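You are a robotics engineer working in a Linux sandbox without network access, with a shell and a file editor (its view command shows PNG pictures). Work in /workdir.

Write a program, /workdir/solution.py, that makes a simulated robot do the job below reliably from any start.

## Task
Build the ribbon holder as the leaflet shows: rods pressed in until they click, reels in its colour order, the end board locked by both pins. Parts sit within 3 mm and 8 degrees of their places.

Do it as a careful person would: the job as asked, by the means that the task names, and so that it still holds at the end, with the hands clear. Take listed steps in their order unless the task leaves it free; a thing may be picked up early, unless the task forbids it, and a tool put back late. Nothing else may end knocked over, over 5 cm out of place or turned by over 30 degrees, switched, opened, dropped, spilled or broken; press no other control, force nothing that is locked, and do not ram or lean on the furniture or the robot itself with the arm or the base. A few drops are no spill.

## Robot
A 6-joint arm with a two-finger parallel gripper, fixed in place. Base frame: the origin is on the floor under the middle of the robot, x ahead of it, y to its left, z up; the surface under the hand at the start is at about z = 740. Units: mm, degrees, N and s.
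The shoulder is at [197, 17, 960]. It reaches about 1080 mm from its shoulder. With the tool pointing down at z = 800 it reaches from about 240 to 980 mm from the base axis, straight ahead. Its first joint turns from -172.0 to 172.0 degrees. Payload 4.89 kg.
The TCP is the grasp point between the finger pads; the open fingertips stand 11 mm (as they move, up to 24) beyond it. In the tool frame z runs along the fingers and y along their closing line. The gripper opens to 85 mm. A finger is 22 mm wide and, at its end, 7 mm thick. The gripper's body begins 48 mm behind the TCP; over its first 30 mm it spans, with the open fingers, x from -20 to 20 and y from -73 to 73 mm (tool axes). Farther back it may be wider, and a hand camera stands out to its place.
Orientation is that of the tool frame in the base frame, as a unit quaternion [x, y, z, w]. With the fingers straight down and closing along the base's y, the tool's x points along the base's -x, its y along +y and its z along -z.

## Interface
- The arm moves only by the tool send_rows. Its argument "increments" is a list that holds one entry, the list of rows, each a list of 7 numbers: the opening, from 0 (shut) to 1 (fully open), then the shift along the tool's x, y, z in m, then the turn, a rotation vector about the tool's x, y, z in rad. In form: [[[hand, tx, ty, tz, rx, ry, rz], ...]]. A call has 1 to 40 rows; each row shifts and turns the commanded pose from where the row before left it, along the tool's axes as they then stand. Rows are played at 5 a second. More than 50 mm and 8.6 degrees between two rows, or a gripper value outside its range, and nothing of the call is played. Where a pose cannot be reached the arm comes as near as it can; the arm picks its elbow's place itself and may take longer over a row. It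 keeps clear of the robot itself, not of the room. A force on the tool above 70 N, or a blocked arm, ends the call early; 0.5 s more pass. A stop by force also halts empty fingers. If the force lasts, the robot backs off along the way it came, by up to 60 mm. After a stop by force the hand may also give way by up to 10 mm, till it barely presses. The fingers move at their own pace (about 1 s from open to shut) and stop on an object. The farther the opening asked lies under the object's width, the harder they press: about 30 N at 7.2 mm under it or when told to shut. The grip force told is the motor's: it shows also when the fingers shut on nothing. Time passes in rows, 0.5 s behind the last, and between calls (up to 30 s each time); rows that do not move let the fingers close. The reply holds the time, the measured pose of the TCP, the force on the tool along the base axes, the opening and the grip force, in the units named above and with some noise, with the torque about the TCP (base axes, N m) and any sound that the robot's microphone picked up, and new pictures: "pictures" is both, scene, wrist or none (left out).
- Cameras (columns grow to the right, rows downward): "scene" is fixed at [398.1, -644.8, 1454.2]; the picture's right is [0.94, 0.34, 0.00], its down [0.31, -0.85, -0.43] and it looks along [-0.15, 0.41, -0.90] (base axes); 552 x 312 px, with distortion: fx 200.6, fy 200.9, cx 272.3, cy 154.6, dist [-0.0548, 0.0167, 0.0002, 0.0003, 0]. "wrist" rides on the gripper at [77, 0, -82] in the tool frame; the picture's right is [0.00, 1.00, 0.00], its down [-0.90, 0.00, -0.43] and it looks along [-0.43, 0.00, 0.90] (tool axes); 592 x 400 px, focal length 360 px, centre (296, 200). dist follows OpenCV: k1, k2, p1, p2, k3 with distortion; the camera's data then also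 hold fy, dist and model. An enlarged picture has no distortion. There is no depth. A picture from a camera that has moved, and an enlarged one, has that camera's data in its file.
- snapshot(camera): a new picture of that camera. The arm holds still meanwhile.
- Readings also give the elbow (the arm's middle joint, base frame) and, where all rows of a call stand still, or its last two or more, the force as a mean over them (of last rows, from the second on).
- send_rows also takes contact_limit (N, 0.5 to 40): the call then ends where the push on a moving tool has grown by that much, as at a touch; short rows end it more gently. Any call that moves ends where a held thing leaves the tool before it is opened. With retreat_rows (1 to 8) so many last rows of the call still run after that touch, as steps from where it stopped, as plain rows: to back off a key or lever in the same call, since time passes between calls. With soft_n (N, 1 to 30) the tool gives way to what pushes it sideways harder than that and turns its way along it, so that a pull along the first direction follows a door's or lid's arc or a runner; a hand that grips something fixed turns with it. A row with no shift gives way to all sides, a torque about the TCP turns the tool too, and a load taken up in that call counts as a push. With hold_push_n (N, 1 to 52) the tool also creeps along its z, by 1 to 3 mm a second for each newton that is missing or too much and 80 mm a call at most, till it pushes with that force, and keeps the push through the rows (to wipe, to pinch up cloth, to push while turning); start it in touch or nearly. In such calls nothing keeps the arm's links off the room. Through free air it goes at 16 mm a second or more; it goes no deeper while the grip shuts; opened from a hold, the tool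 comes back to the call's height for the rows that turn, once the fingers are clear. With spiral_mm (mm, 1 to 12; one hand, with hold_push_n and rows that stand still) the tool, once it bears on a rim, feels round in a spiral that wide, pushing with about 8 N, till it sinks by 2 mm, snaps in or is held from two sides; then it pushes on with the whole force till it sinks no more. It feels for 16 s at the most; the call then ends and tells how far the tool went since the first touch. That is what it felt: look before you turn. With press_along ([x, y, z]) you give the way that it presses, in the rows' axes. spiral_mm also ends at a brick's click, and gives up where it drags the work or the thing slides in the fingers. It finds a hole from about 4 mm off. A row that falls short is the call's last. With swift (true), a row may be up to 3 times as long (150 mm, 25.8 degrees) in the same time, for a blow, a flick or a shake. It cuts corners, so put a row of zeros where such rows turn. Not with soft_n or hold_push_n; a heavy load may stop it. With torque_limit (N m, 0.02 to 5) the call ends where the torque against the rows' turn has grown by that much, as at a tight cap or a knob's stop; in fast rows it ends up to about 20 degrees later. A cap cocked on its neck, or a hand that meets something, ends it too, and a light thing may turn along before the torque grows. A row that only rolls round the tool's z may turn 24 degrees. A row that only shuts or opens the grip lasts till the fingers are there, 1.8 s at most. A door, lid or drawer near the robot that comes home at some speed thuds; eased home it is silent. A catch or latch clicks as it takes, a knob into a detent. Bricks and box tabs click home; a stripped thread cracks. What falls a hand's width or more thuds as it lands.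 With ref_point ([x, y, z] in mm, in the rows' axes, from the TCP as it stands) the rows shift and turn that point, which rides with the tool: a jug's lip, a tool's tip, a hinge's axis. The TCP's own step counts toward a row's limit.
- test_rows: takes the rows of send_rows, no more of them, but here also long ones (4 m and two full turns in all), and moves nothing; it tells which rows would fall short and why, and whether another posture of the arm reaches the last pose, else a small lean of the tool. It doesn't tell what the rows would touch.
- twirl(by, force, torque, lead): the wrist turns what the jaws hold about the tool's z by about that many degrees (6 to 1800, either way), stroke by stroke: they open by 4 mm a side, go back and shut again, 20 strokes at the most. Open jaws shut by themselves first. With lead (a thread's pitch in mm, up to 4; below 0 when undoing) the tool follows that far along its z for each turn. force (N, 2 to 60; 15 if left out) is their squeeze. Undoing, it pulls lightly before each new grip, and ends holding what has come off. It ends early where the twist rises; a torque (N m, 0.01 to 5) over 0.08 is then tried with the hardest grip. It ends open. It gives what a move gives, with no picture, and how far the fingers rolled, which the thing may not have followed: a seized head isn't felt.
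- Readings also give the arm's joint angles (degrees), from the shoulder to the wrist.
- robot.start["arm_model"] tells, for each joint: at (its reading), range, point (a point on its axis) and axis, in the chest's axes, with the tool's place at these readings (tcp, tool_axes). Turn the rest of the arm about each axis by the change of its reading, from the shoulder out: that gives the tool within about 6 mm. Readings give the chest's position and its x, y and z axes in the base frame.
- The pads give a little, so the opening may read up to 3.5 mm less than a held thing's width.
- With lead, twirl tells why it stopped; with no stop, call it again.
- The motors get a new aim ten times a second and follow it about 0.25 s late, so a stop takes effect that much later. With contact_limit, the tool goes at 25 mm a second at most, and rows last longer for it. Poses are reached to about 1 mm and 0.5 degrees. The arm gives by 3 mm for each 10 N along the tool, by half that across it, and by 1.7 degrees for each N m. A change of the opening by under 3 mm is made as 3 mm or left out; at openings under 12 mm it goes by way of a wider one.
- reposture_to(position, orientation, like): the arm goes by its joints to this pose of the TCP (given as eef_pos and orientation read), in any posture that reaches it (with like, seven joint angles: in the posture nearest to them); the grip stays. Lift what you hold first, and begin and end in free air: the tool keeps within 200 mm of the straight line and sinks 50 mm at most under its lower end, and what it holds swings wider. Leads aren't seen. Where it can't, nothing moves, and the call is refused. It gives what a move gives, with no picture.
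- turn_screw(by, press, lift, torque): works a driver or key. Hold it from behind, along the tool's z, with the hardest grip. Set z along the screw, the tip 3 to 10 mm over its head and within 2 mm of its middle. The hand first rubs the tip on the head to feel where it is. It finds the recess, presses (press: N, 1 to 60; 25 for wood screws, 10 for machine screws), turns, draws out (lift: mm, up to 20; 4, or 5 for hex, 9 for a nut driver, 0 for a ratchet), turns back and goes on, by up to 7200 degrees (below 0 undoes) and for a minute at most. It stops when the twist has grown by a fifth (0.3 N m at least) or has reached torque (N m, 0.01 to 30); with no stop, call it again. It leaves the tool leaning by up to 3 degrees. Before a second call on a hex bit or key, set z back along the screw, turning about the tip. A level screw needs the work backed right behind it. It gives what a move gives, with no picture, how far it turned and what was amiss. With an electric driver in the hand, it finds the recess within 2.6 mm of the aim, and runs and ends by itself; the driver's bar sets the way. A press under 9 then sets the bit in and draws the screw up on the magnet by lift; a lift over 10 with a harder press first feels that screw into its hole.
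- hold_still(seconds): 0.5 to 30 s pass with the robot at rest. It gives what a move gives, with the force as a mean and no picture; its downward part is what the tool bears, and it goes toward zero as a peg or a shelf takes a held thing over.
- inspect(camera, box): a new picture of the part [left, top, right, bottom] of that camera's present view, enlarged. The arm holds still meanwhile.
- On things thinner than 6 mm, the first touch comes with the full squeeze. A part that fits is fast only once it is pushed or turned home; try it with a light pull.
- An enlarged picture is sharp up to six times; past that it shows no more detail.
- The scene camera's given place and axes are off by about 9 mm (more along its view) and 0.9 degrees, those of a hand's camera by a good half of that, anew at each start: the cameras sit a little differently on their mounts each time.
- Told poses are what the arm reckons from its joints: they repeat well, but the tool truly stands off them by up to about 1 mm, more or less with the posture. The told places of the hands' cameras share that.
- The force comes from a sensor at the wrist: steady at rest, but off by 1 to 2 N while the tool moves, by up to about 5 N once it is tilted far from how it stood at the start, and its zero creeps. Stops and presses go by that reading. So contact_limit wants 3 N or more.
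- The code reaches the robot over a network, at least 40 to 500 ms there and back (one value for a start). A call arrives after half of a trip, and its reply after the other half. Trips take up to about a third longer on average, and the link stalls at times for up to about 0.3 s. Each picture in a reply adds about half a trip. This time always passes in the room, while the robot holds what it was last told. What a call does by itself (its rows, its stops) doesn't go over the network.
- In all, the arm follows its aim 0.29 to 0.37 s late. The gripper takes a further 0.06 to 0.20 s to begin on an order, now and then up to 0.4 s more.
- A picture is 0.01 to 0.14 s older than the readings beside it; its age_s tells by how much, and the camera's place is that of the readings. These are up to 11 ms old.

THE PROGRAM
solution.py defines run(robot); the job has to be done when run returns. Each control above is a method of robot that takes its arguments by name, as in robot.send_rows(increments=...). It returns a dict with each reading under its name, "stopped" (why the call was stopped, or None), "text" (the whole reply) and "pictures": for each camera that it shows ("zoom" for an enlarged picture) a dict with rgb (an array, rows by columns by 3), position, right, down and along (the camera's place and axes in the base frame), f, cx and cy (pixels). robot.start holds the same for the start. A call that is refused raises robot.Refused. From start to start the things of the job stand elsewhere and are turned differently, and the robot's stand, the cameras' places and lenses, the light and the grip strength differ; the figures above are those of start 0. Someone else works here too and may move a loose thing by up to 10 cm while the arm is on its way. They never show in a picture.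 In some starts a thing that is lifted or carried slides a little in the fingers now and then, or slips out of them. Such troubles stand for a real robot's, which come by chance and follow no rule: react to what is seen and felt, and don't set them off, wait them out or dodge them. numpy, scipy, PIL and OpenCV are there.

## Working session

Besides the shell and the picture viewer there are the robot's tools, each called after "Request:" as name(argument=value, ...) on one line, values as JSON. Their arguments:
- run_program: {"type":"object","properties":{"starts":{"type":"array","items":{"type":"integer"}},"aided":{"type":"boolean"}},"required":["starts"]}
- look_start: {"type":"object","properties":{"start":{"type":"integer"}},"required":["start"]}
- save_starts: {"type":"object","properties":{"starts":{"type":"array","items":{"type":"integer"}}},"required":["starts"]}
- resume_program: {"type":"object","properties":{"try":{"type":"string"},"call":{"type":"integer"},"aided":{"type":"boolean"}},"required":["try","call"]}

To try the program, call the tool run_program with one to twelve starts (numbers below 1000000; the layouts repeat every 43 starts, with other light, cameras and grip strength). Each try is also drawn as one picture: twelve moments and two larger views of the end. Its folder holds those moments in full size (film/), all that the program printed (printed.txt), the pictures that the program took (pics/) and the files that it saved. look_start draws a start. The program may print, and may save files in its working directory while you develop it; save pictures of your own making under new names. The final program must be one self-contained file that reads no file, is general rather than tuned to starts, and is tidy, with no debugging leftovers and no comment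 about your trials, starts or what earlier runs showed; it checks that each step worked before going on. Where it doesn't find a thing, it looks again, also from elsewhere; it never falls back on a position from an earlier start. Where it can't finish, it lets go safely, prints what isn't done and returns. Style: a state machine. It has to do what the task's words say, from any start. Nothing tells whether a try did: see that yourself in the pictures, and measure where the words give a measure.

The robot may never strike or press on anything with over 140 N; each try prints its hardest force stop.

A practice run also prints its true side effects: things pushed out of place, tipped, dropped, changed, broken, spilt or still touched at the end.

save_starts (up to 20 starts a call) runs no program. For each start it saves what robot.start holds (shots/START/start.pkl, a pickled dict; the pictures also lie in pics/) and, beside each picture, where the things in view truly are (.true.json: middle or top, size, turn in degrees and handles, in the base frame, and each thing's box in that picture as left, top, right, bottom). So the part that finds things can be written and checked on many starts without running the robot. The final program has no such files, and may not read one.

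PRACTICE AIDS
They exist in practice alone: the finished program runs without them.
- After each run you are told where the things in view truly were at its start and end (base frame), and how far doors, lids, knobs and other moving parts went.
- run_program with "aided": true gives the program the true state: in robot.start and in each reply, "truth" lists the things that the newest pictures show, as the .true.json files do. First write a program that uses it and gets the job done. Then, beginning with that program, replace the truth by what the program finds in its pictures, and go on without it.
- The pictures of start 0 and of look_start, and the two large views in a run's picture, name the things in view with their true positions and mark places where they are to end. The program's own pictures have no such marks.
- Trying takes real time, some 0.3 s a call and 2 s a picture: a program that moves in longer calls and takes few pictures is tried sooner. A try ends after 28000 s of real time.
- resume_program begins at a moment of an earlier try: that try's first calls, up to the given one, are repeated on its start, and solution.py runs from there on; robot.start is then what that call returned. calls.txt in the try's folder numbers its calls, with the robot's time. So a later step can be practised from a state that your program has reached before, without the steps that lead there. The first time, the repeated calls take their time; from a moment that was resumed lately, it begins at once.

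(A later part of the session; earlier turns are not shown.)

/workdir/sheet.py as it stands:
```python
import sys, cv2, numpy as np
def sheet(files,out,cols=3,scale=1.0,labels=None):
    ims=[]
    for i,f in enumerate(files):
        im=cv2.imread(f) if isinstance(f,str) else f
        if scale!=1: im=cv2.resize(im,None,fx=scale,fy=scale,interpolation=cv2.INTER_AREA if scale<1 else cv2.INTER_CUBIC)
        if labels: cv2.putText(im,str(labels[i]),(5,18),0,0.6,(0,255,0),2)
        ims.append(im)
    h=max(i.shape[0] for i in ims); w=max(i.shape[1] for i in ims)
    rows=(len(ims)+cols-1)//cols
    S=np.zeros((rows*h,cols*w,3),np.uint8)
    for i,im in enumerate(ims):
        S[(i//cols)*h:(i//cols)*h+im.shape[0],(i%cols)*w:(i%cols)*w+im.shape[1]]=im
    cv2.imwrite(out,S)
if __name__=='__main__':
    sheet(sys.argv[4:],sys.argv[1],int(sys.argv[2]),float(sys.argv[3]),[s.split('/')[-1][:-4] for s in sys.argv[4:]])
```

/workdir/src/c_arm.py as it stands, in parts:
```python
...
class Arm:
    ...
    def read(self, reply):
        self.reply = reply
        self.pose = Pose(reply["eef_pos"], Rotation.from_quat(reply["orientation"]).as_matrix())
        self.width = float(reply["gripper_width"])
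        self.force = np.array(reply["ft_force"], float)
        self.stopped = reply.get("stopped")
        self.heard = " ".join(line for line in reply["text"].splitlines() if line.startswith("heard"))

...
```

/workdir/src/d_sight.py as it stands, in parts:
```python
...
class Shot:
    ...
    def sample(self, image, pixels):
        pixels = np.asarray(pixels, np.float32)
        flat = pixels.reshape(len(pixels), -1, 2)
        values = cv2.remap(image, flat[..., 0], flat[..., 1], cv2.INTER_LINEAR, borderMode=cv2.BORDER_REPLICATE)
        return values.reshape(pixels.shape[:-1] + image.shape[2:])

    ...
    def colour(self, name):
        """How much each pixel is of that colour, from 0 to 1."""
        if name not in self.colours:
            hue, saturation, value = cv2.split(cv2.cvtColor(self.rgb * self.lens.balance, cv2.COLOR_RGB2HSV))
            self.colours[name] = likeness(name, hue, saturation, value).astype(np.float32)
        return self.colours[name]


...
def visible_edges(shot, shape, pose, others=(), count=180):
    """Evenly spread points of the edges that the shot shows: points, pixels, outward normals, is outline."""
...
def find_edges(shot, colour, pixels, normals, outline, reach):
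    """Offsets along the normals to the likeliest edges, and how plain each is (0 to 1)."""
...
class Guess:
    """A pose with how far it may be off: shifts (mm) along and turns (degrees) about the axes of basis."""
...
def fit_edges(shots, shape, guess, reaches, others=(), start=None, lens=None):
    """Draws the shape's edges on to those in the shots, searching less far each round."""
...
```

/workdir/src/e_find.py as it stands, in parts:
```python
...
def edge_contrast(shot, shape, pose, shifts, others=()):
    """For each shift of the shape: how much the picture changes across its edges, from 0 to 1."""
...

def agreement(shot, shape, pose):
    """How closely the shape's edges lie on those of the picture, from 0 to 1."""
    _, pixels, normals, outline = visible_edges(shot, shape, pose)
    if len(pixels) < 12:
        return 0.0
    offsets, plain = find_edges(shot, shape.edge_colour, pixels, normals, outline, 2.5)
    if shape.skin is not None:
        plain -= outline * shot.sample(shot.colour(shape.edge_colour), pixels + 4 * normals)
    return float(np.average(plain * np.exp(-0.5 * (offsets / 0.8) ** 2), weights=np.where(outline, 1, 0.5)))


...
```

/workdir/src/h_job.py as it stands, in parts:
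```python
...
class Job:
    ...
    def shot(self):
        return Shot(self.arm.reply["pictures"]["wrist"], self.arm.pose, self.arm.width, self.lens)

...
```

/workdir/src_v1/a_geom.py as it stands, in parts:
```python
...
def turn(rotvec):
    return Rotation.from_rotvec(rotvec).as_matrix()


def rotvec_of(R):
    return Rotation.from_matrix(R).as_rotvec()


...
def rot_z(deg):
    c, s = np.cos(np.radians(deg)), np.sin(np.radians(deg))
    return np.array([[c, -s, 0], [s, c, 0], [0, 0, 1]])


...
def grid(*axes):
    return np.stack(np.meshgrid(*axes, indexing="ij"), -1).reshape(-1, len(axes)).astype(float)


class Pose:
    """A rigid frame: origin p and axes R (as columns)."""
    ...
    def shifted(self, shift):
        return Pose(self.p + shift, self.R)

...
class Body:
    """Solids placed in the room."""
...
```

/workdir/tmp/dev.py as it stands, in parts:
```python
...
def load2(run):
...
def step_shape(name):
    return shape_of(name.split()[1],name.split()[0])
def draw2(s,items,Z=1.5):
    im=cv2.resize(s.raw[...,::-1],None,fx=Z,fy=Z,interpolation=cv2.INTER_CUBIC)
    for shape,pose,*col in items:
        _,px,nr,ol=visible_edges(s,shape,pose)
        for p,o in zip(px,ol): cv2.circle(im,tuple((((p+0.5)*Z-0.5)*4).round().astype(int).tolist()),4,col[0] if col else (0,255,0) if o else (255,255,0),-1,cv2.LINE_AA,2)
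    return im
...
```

```bash
cd /workdir && python3 - <<'E'
import re
p='src/e_find.py'; s=open(p).read()
a=s.index('def agreement(')
s=s[:a]+'''def agreement(shot, shape, pose, others):
    """How closely the shape's edges lie on those of the picture, from 0 to 1."""
    _, pixels, normals, outline = visible_edges(shot, shape, pose, others)
    if len(pixels) < 12:
        return 0.0
    offsets, plain = find_edges(shot, shape.edge_colour, pixels, normals, outline, 2.5)
    if shape.skin is not None:
        plain -= outline * shot.sample(shot.colour(shape.edge_colour), pixels + 4 * normals)
    return float(np.average(plain * np.exp(-0.5 * (offsets / 0.8) ** 2), weights=np.where(outline, 1, 0.5)))


def search_in_hand(shot, shape, expected, along, deep, pitch):
    """The best fit of a part in the fingers, as (agreement, pose), given how far it may lie off the expected pose."""
    axes = shot.tool.R
    shaded = [Body([Box((-90, -20, -20), (12, 20, 40))], shot.tool)] if shape.skin is None else []
    shifts = grid(np.arange(-3, 3.01, 0.8 / along) * along, (-0.6, 0.6), np.arange(-int(3 * deep), int(3 * deep) + 1))
    peaks = []
    for angle in 2.0 * np.arange(-int(1.5 * pitch), int(1.5 * pitch) + 1):
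        pose = Pose(expected.p, turn(axes[:, 1] * np.radians(angle)) @ expected.R)
        unlikely = (shifts[:, 0] / along) ** 2 + (shifts[:, 2] / deep) ** 2 + (angle / pitch) ** 2
        scores = edge_contrast(shot, shape, pose, shifts @ axes.T, shaded) - 0.005 * unlikely
        peaks.append((scores.max(), pose.shifted(axes @ shifts[scores.argmax()])))
    guess = Guess(expected, (along, 1.5, deep), (0.7, pitch, 0.7), axes)
    starts = [pose for _, pose in sorted(peaks, key=lambda peak: -peak[0])[:4]]
    fits = [fit_edges([shot], shape, guess, (4, 3, 2), shaded, start) for start in starts]
    return max(((agreement(shot, shape, pose, shaded), pose) for pose in fits), key=lambda fit: fit[0])


def find_in_hand(shot, shape, expected):
    """How a part lies in the fingers, as (agreement, pose): much as it was taken, unless it has plainly slid."""
    taken = search_in_hand(shot, shape, expected, 4 if shape is ROD else 2, 0.7, 0.6)
    others = [search_in_hand(shot, shape, expected, 5, 4, 8)]
    if shape is ROD:
        others.append(search_in_hand(shot, shape, expected * Pose(R=rot_z(180)), 5, 1, 2))
    other = max(others, key=lambda fit: fit[0])
    return other if other[0] > taken[0] + 0.04 else taken
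'''
open(p,'w').write(s)
E
cat > tmp/m4.py <<'E'
exec(open('/workdir/tmp/dev.py').read())
def truth_of(s,shape,p):
    ts=[t for t in s.truth if shape.kind in t['name'] and 'rest' not in t['name'] and 'cradle' not in t['name']]
    return min(ts,key=lambda t:np.linalg.norm(t['centre']-p))
kind=sys.argv[1]; prs=eval(sys.argv[2])
for run in sys.argv[3:]:
    seen=set()
    for s in load2(run):
        if s.tag!='carry' or kind not in s.step or s.step in seen: continue
        seen.add(s.step)
        shape=step_shape(s.step); e=s.tool*s.held; t=truth_of(s,shape,e.p); A=s.tool.R
        out=f"{run[-2:]} {s.step[:4]} true {(t['centre']-e.p)@A} t{t['tilt']}"
        for pr in prs:
            a,p=search_in_hand(s,shape,e,*pr)
            out+=f" | {a:.2f} {(p.p-e.p)@A} {np.degrees(rotvec_of(p.R@e.R.T))@A[:,1]:4.1f}"
        if kind=='rod': out+=f" flip {search_in_hand(s,shape,e*Pose(R=rot_z(180)),6,0.7,0.6)[0]:.2f}"
        print(out)
E
R="019_start1 019_start2 019_start3 019_start5 019_start6 019_start8 016_start4 016_start7"
python3 tmp/m4.py rod "((6,0.5,0.3),(6,4,8))" $R; python3 tmp/m4.py board "((4,0.7,0.6),(5,4,8))" $R;  python3 tmp/m4.py pin "((2,0.7,0.6),(4,1.5,8),(5,4,8))" $R
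```

```text
t1 far  true [ 1.2 -0.7  1.4] t90 | 0.97 [0.7 0.6 0.3] -0.1 | 0.96 [0.7 0.6 0.3] -0.1 flip 0.65
t1 near true [ 2.4 -0.8  0.6] t91 | 0.96 [ 1.3  0.6 -0.3]  0.0 | 0.96 [ 1.3  0.7 -0.8] -0.4 flip 0.65
t2 far  true [ 0.5 -0.2 -0.1] t90 | 0.97 [1.2 0.8 0.5] -0.2 | 0.97 [1.2 0.8 0.4] -0.4 flip 0.64
t2 near true [ 0.9  0.7 -0.9] t90 | 0.95 [ 1.   0.9 -0.7]  0.2 | 0.96 [ 1.   0.9 -0.6]  0.5 flip 0.63
t3 far  true [ 1.7 -0.2  0.8] t91 | 0.96 [-0.2  0.6  0.8] -0.3 | 0.97 [-0.2  0.6 -0.1] -2.0 flip 0.64
t3 near true [ 1.7 -0.4  1.5] t90 | 0.97 [-0.1  0.5  0.2] -0.0 | 0.97 [-0.1  0.5  0.4]  0.3 flip 0.66
t5 far  true [-0.8  0.1 -0.6] t90 | 0.96 [ 0.8  0.2 -0.3] -0.0 | 0.97 [ 0.8  0.2 -0.9] -0.8 flip 0.65
t5 near true [-1.  -0.2 -1. ] t90 | 0.96 [-0.   0.2 -0.2]  0.0 | 0.96 [ 0.   0.2 -0.4] -0.2 flip 0.65
t6 far  true [ 0.6 -0.9  1.3] t90 | 0.97 [-0.4  0.2  0.6] -0.2 | 0.97 [-0.4  0.2  0.6] -0.3 flip 0.66
t6 near true [ 0.3 -0.6  0.5] t90 | 0.97 [-0.6  0.2 -0.1]  0.0 | 0.97 [-0.6  0.2 -0.3] -0.2 flip 0.66
t8 far  true [ 0.2 -0.4 -1. ] t90 | 0.97 [ 1.4  0.3 -0.3]  0.1 | 0.97 [ 1.4  0.3 -0.1]  0.5 flip 0.65
t8 near true [ 0.6 -0.2 -1.5] t90 | 0.96 [ 1.   0.3 -0.7]  0.2 | 0.96 [ 1.   0.3 -0.4]  0.9 flip 0.65
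t4 far  true [-5.2 -0.1 -1.1] t90 | 0.96 [-6.   0.2 -0.1] -0.0 | 0.97 [-6.   0.2 -0.6] -0.8 flip 0.59
t4 near true [-6.1 -0.1  0.7] t90 | 0.96 [-6.3  0.3  0.8] -0.2 | 0.97 [-6.3  0.3  1. ] -0.2 flip 0.61
t7 far  true [-2.3 -0.3 -0.2] t90 | 0.95 [-2.8 -0.6  0.1] -0.0 | 0.95 [-2.8 -0.6  0.2] -0.1 flip 0.74
t7 near true [-2.4  0.3 -1.6] t89 | 0.96 [-3.1 -0.5 -0.9]  0.2 | 0.97 [-3.1 -0.5 -1.1]  0.5 flip 0.67
t1 end  true [1.3 0.4 1.1] t1 | 0.57 [-0.3  0.7  1.1]  0.5 | 0.63 [-0.4  0.7  3.9]  0.7
t2 end  true [-0.8  0.8 -1.6] t1 | 0.58 [-0.2  0.3  0.7]  0.6 | 0.61 [-0.2  0.2  1.4]  0.8
t3 end  true [0.4 1.7 3.5] t0 | 0.54 [-0.5  0.4  1. ]  0.1 | 0.61 [-1.8  0.1 -0.7] -7.6
t5 end  true [-0.6 -0.5  0.1] t0 | 0.55 [ 0.2 -0.   1.2] -0.0 | 0.60 [-0.9 -0.3 -1.1] -5.7
t8 end  true [-1.1  0.3 -0.9] t1 | 0.87 [ 0.5  0.7 -0.2]  0.6 | 0.88 [ 0.5  0.6 -0. ]  0.8
t4 end  true [-0.2  0.3  1. ] t0 | 0.52 [ 0.1  0.7 -0.2]  0.4 | 0.56 [8.4 0.8 1.7]  4.4
t7 end  true [ 0.5  0.2 -2.2] t1 | 0.51 [ 0.2 -0.1  0.3]  0.2 | 0.51 [ 0.3 -0.2  0.9]  0.4
t1 pink true [ 2.6 -0.6  0.8] t90 | 0.56 [ 0.6  0.6 -0.7]  0.4 | 0.62 [ 0.7  0.6 -0.9]  0.9 | 0.62 [ 0.7  0.6 -0.9]  0.9
t1 far  true [-1.5  0.8  1.7] t0 | 0.62 [-0.6  0.5  0. ] -0.3 | 0.64 [ 1.3  0.6 -2.6] -2.5 | 0.64 [ 2.5  0.7 -4.2] -3.6
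t1 near true [-0.6  1.1  0.5] t1 | 0.75 [-0.2  0.5 -0.4]  0.0 | 0.73 [-1.1  0.7  0.7]  0.7 | 0.75 [ 0.1  0.5 -0.8] -0.3
t2 pink true [ 0.5 -0.2 -0.8] t90 | 0.49 [ 0.8  0.6 -0.3]  0.2 | 0.55 [ 1.   0.5 -0.8]  1.5 | 0.53 [ 0.8  0.6 -0.4]  0.4
t2 far  true [ 0.1 -0.8 -1.9] t0 | 0.66 [ 0.2  0.4 -0.7]  0.1 | 0.68 [ 0.7  0.4 -1.3] -0.4 | 0.68 [ 0.7  0.4 -1.3] -0.4
t2 near true [-0.1 -0.2 -2.6] t0 | 0.69 [-0.2  0.3 -0.7]  0.4 | 0.72 [ 0.4  0.3 -1.6] -0.3 | 0.71 [ 1.1  0.3 -2.4] -1.0
t3 pink true [2.8 0.1 0.8] t90 | 0.63 [0.2 0.6 0.7]  0.4 | 0.61 [0.2 0.6 0.8]  0.5 | 0.62 [0.2 0.5 0.8]  0.5
t3 far  true [-0.7 -0.6 -0.2] t1 | 0.64 [-0.6  0.5  0.2] -1.1 | 0.64 [ 0.9  0.6 -1.8] -2.6 | 0.68 [-4.1  0.5  5. ]  2.0
t3 near true [-0.8  0.2  0.8] t1 | 0.64 [-0.3  0.2  0.2] -0.3 | 0.65 [-1.   0.2  1.1]  0.3 | 0.62 [-4.   0.   5.3]  3.5
t5 pink true [-1.   0.4  0.1] t90 | 0.67 [0.3 0.4 0.1]  0.4 | 0.68 [ 0.5  0.3 -0.4]  2.1 | 0.67 [0.3 0.4 0.1]  0.5
t5 far  true [ 0.9 -0.  -1.6] t1 | 0.63 [0.2 0.1 0.1]  0.1 | 0.44 [ 0.6  0.2 -0.9] -2.0 | 0.57 [ 0.9  0.2 -1.1] -1.3
t5 near true [ 1.1  0.5 -2.2] t1 | 0.68 [ 0.6 -0.2 -0.4]  0.8 | 0.66 [ 0.2 -0.2  0.2]  1.3 | 0.68 [-1.9 -0.4  3.2]  3.6
t8 pink true [-0.3 -0.   0.5] t90 | 0.66 [0.1 0.3 0.4]  1.1 | 0.68 [0.1 0.3 0.3]  1.6 | 0.68 [0.1 0.3 0.3]  1.6
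t8 far  true [ 0.8 -0.1 -2.4] t1 | 0.71 [ 0.2  0.1 -0.6]  0.9 | 0.70 [-0.7  0.1  0.8]  1.9 | 0.68 [-1.9  0.   2.5]  3.1
t8 near true [ 0.2  0.5 -2.4] t1 | 0.75 [-0.1  0.1 -0.4] -0.1 | 0.74 [-1.2  0.1  1.4]  1.1 | 0.77 [ 1.5  0.3 -2.8] -1.4
t4 pink true [ 0.2 -0.2  0.3] t90 | 0.60 [-0.2 -0.   0.8]  1.1 | 0.60 [-0.2 -0.   0.8]  1.2 | 0.60 [-0.2 -0.   0.8]  1.2
t4 far  true [1.  0.8 0.4] t1 | 0.67 [ 1.  -0.  -0.1] -1.0 | 0.75 [ 2.7 -0.1 -2.5] -2.8 | 0.74 [ 2.6 -0.1 -2.4] -2.7
t4 near true [0.2 0.5 0.1] t1 | 0.72 [-0.  -0.1  0.6] -0.4 | 0.73 [-0.1 -0.1  0.7] -0.3 | 0.70 [-1.  -0.2  1.8]  0.3
t7 pink true [0.5 0.3 0.1] t90 | 0.68 [-0.6 -0.5  0.7]  0.8 | 0.69 [-0.7 -0.5  0.8]  1.0 | 0.68 [-0.7 -0.5  0.8]  1.0
t7 far  true [-0.3 -0.5  1.2] t0 | 0.67 [ 0.3 -0.3  0.4] -1.4 | 0.69 [ 0.3 -0.3  0.2] -1.9 | 0.66 [-0.8 -0.2  2. ] -1.0
t7 near true [-0.6 -0.7  1.3] t1 | 0.73 [ 0.3 -0.6  0.1] -1.4 | 0.73 [ 0.8 -0.6 -0.7] -1.9 | 0.75 [ 1.4 -0.6 -1.6] -2.5
```

```bash
cd /workdir && cat > tmp/m5.py <<'E'
exec(open('/workdir/tmp/dev.py').read())
ims=[]
for run in ['019_start3','019_start8','016_start4']:
  for name in ('end board','near pin'):
    s=[s for s in load2(run) if s.tag=='carry' and s.step==name][0]
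    shape=step_shape(s.step); e=s.tool*s.held
    a,p=search_in_hand(s,shape,e,3,0.7,0.6)
    ims.append(draw2(s,[(shape,p)],1.0))
cv2.imwrite('tmp/o.png',np.vstack([np.hstack(ims[k:k+2]) for k in (0,2,4)]))
E
python3 tmp/m5.py
```

```text
(no output)
```

View /workdir/tmp/o.png

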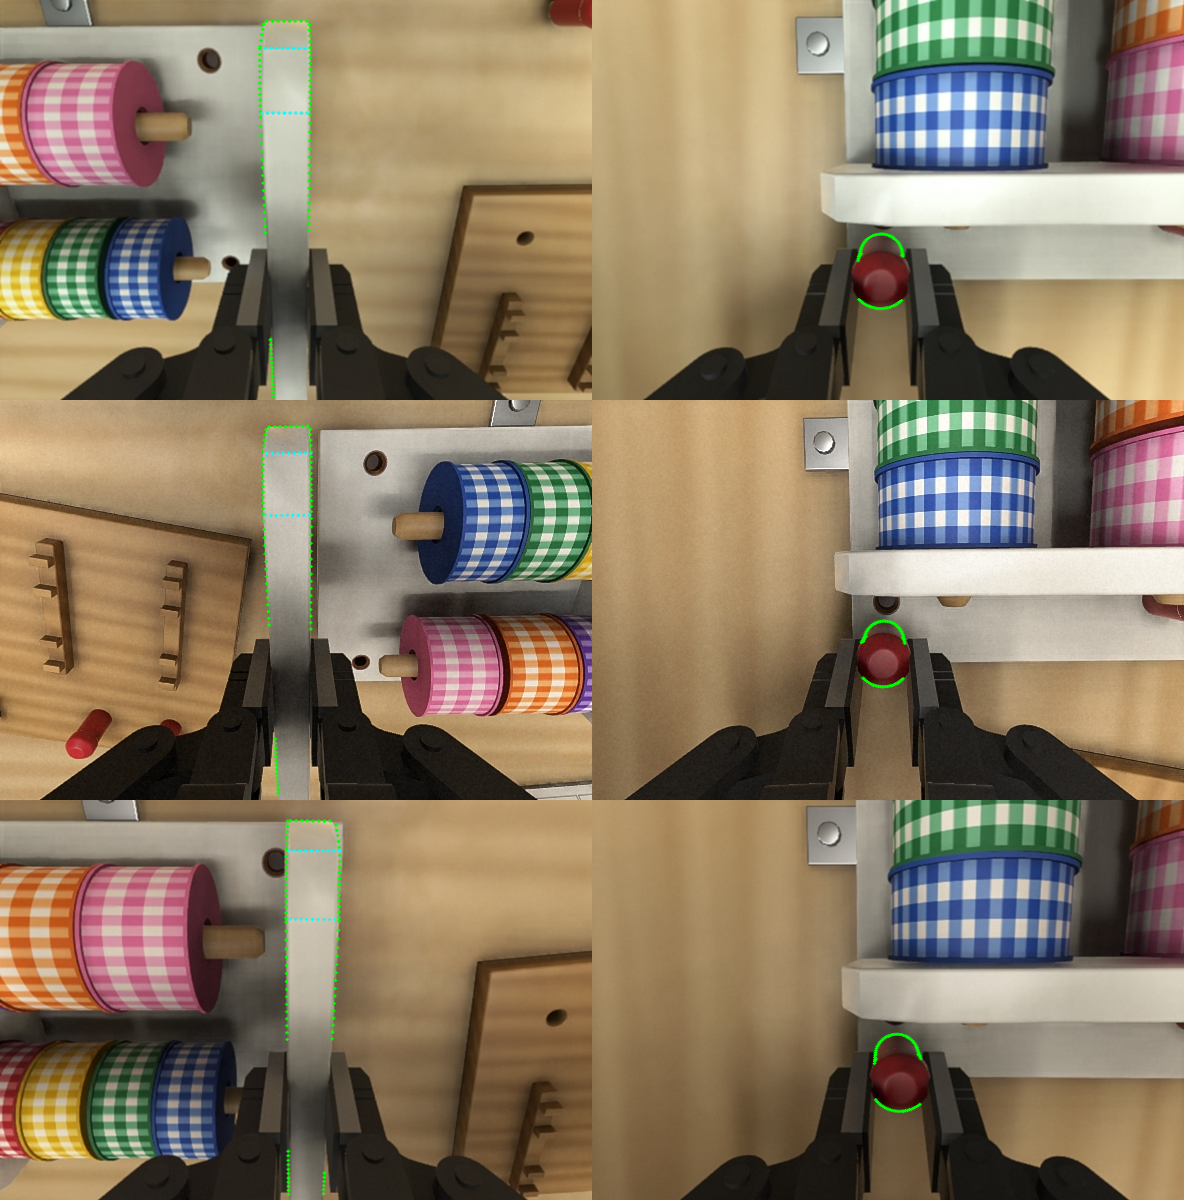

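```bash
cd /workdir && python3 - <<'E'
p='src/e_find.py'; s=open(p).read()
s=s.replace("shot.tool)] if shape.skin is None else []","shot.tool)] if shape is ROD else []")
a=s.index('def find_in_hand(')
s=s[:a]+'''# kind: how far off it may have been taken, across the fingers, and how much better a slid pose has to fit
TAKEN = {"rod": (6, 0.025), "reel": (2, 0.05), "board": (4, 0.08), "pin": (3, 0.09)}


def find_in_hand(shot, shape, expected):
    """How a part lies in the fingers, as (agreement, pose): much as it was taken, unless it has plainly slid."""
    along, margin = TAKEN[shape.kind]
    ways = [expected] + [expected * Pose(R=rot_z(180))] * (shape is ROD)
    share, pose, way = max(((*search_in_hand(shot, shape, way, along, 0.6, 0.5), way) for way in ways), key=lambda fit: fit[0])
    slid = search_in_hand(shot, shape, way, 6, 4, 8)
    return slid if slid[0] > share + margin else (share, pose)
'''
open(p,'w').write(s)
E
cat > tmp/m6.py <<'E'
exec(open('/workdir/tmp/dev.py').read())
TIP={'rod':(-68,0,0),'reel':(-15,0,0),'board':(0,0,0),'pin':(-21,0,0)}
for run in sys.argv[2:]:
    seen=set()
    for s in load2(run):
        if s.tag!='carry' or s.step not in sys.argv[1].split(',') or s.step in seen: continue
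        seen.add(s.step)
        shape=step_shape(s.step); e=s.tool*s.held; A=s.tool.R
        a0,p0=find_in_hand(s,shape,e)
        out=f"{run[-2:]} {s.step[:9]:9s} {a0:.2f}"
        for sh,ang in (((0,0,-2),0),((0,0,-5),0),((5,0,0),0),((0,0,0),3),((0,0,0),-7),((-3,0,-3),12)):
            q=Pose(p0.p+A@sh,turn(A[:,1]*np.radians(ang))@p0.R)
            a,p=find_in_hand(s,shape,q); d=(p.at(TIP[shape.kind])-p0.at(TIP[shape.kind]))@(p0.R)
            lat=np.hypot(d[1],d[2]) if shape is not BOARD else abs(d[1])
            out+=f" | {a:.2f} {lat:4.1f} {p.gap(p0)[1]:4.1f}"
        print(out)
E
R="019_start1 019_start3 019_start5 019_start8 016_start7"
time python3 tmp/m6.py "far rod" $R; python3 tmp/m6.py "pink reel,red reel" $R;  python3 tmp/m6.py "end board" $R; python3 tmp/m6.py "near pin" $R
```

```text
t1 far rod   0.96 | 0.96  1.4  0.6 | 0.96  0.6  0.3 | 0.96  0.0  0.1 | 0.95  3.7  2.1 | 0.96  0.3  0.2 | 0.96  0.3  0.1
t3 far rod   0.96 | 0.97  1.7  0.8 | 0.97  3.0  1.6 | 0.97  0.3  0.2 | 0.97  2.5  1.3 | 0.97  2.6  1.4 | 0.97  2.5  1.4
t5 far rod   0.96 | 0.96  1.6  0.7 | 0.97  2.7  1.4 | 0.96  0.3  0.2 | 0.94  3.5  2.1 | 0.97  2.0  1.0 | 0.67  0.7 179.8
t8 far rod   0.97 | 0.96  1.4  0.6 | 0.97  0.4  0.2 | 0.97  0.0  0.1 | 0.96  3.7  2.2 | 0.97  0.3  0.2 | 0.65  0.1 180.0
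t7 far rod   0.95 | 0.95  1.4  0.6 | 0.95  1.0  0.6 | 0.95  0.0  0.0 | 0.93  3.7  2.2 | 0.95  0.3  0.2 | 0.63  0.8 179.9
t1 pink reel 0.62 | 0.60  0.1  0.1 | 0.60  0.0  0.2 | 0.62  0.0  0.1 | 0.58  0.1  2.6 | 0.62  0.0  0.2 | 0.57  0.1  0.6
t1 red reel  0.63 | 0.63  0.1  1.6 | 0.64  0.1  1.5 | 0.63  0.0  0.2 | 0.60  0.2  2.2 | 0.64  0.0  0.2 | 0.63  0.0  0.2
t3 pink reel 0.63 | 0.61  0.2  0.8 | 0.62  0.1  0.6 | 0.61  0.1  0.3 | 0.61  0.1  1.9 | 0.61  0.1  0.3 | 0.60  0.1  0.4
t3 red reel  0.70 | 0.70  0.0  0.3 | 0.72  0.1  0.3 | 0.72  0.1  0.3 | 0.70  0.1  0.4 | 0.70  0.1  0.3 | 0.71  0.1  0.4
t5 pink reel 0.67 | 0.67  0.0  1.7 | 0.68  0.0  1.6 | 0.63  0.0  0.3 | 0.63  0.2  1.9 | 0.65  0.1  0.4 | 0.65  0.1  0.3
t5 red reel  0.73 | 0.71  0.1  0.1 | 0.71  0.0  0.2 | 0.71  0.0  0.2 | 0.72  0.0  0.2 | 0.71  0.0  0.1 | 0.71  0.0  0.1
t8 pink reel 0.68 | 0.67  0.1  0.1 | 0.68  0.2  0.2 | 0.67  0.0  0.1 | 0.70  0.0  0.2 | 0.69  0.1  0.2 | 0.68  0.0  0.2
t8 red reel  0.74 | 0.72  0.0  0.4 | 0.73  0.1  0.6 | 0.74  0.0  0.4 | 0.73  0.1  0.5 | 0.73  0.1  0.4 | 0.73  0.1  0.5
t7 pink reel 0.68 | 0.66  0.2  0.1 | 0.68  0.2  0.2 | 0.68  0.1  0.1 | 0.69  0.2  0.2 | 0.69  0.2  0.2 | 0.68  0.2  0.2
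t7 red reel  0.77 | 0.77  0.0  0.1 | 0.78  0.0  0.1 | 0.78  0.0  0.1 | 0.78  0.0  0.1 | 0.78  0.0  0.1 | 0.78  0.0  0.1
t1 end board 0.58 | 0.56  0.1  0.2 | 0.62  0.1  0.4 | 0.58  0.0  0.2 | 0.62  0.1  0.5 | 0.56  0.6  6.4 | 0.61  0.1  0.5
t3 end board 0.54 | 0.51  0.0  0.4 | 0.59  0.6  3.0 | 0.55  0.1  0.2 | 0.59  0.5  2.6 | 0.54  1.1  6.7 | 0.59  0.5  2.5
t5 end board 0.55 | 0.54  0.1  0.3 | 0.61  0.2  0.7 | 0.56  0.0  0.1 | 0.62  0.2  0.7 | 0.62  0.2  0.7 | 0.61  0.2  0.7
t8 end board 0.88 | 0.86  0.1  0.3 | 0.88  0.0  0.3 | 0.87  0.0  0.3 | 0.82  0.9  1.9 | 0.88  0.0  0.3 | 0.88  0.0  0.3
t7 end board 0.53 | 0.52  0.1  0.2 | 0.45  0.2  0.6 | 0.46  5.2  0.4 | 0.53  0.0  0.3 | 0.53  0.0  0.3 | 0.53  0.0  0.3
t1 near pin  0.71 | 0.73  0.2  0.7 | 0.70  0.5  1.8 | 0.75  0.2  0.4 | 0.70  0.3  1.6 | 0.76  0.4  0.7 | 0.76  0.5  0.8
t3 near pin  0.63 | 0.67  0.2  0.8 | 0.69  0.5  1.9 | 0.64  0.1  0.2 | 0.64  0.1  1.5 | 0.64  0.6  3.7 | 0.64  0.7  3.7
t5 near pin  0.69 | 0.71  0.3  0.6 | 0.69  0.5  1.7 | 0.68  0.1  0.2 | 0.68  0.4  1.7 | 0.68  0.2  0.4 | 0.67  0.4  2.2
t8 near pin  0.75 | 0.78  0.2  0.9 | 0.81  0.4  1.9 | 0.73  0.1  0.3 | 0.82  0.3  1.9 | 0.78  0.2  1.3 | 0.81  0.3  1.7
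t7 near pin  0.73 | 0.72  0.0  1.0 | 0.73  0.3  1.9 | 0.73  0.1  0.5 | 0.75  0.1  1.1 | 0.73  0.1  0.8 | 0.75  0.1  1.2
real	0m22.823s
user	0m21.736s
sys	0m2.413s
```

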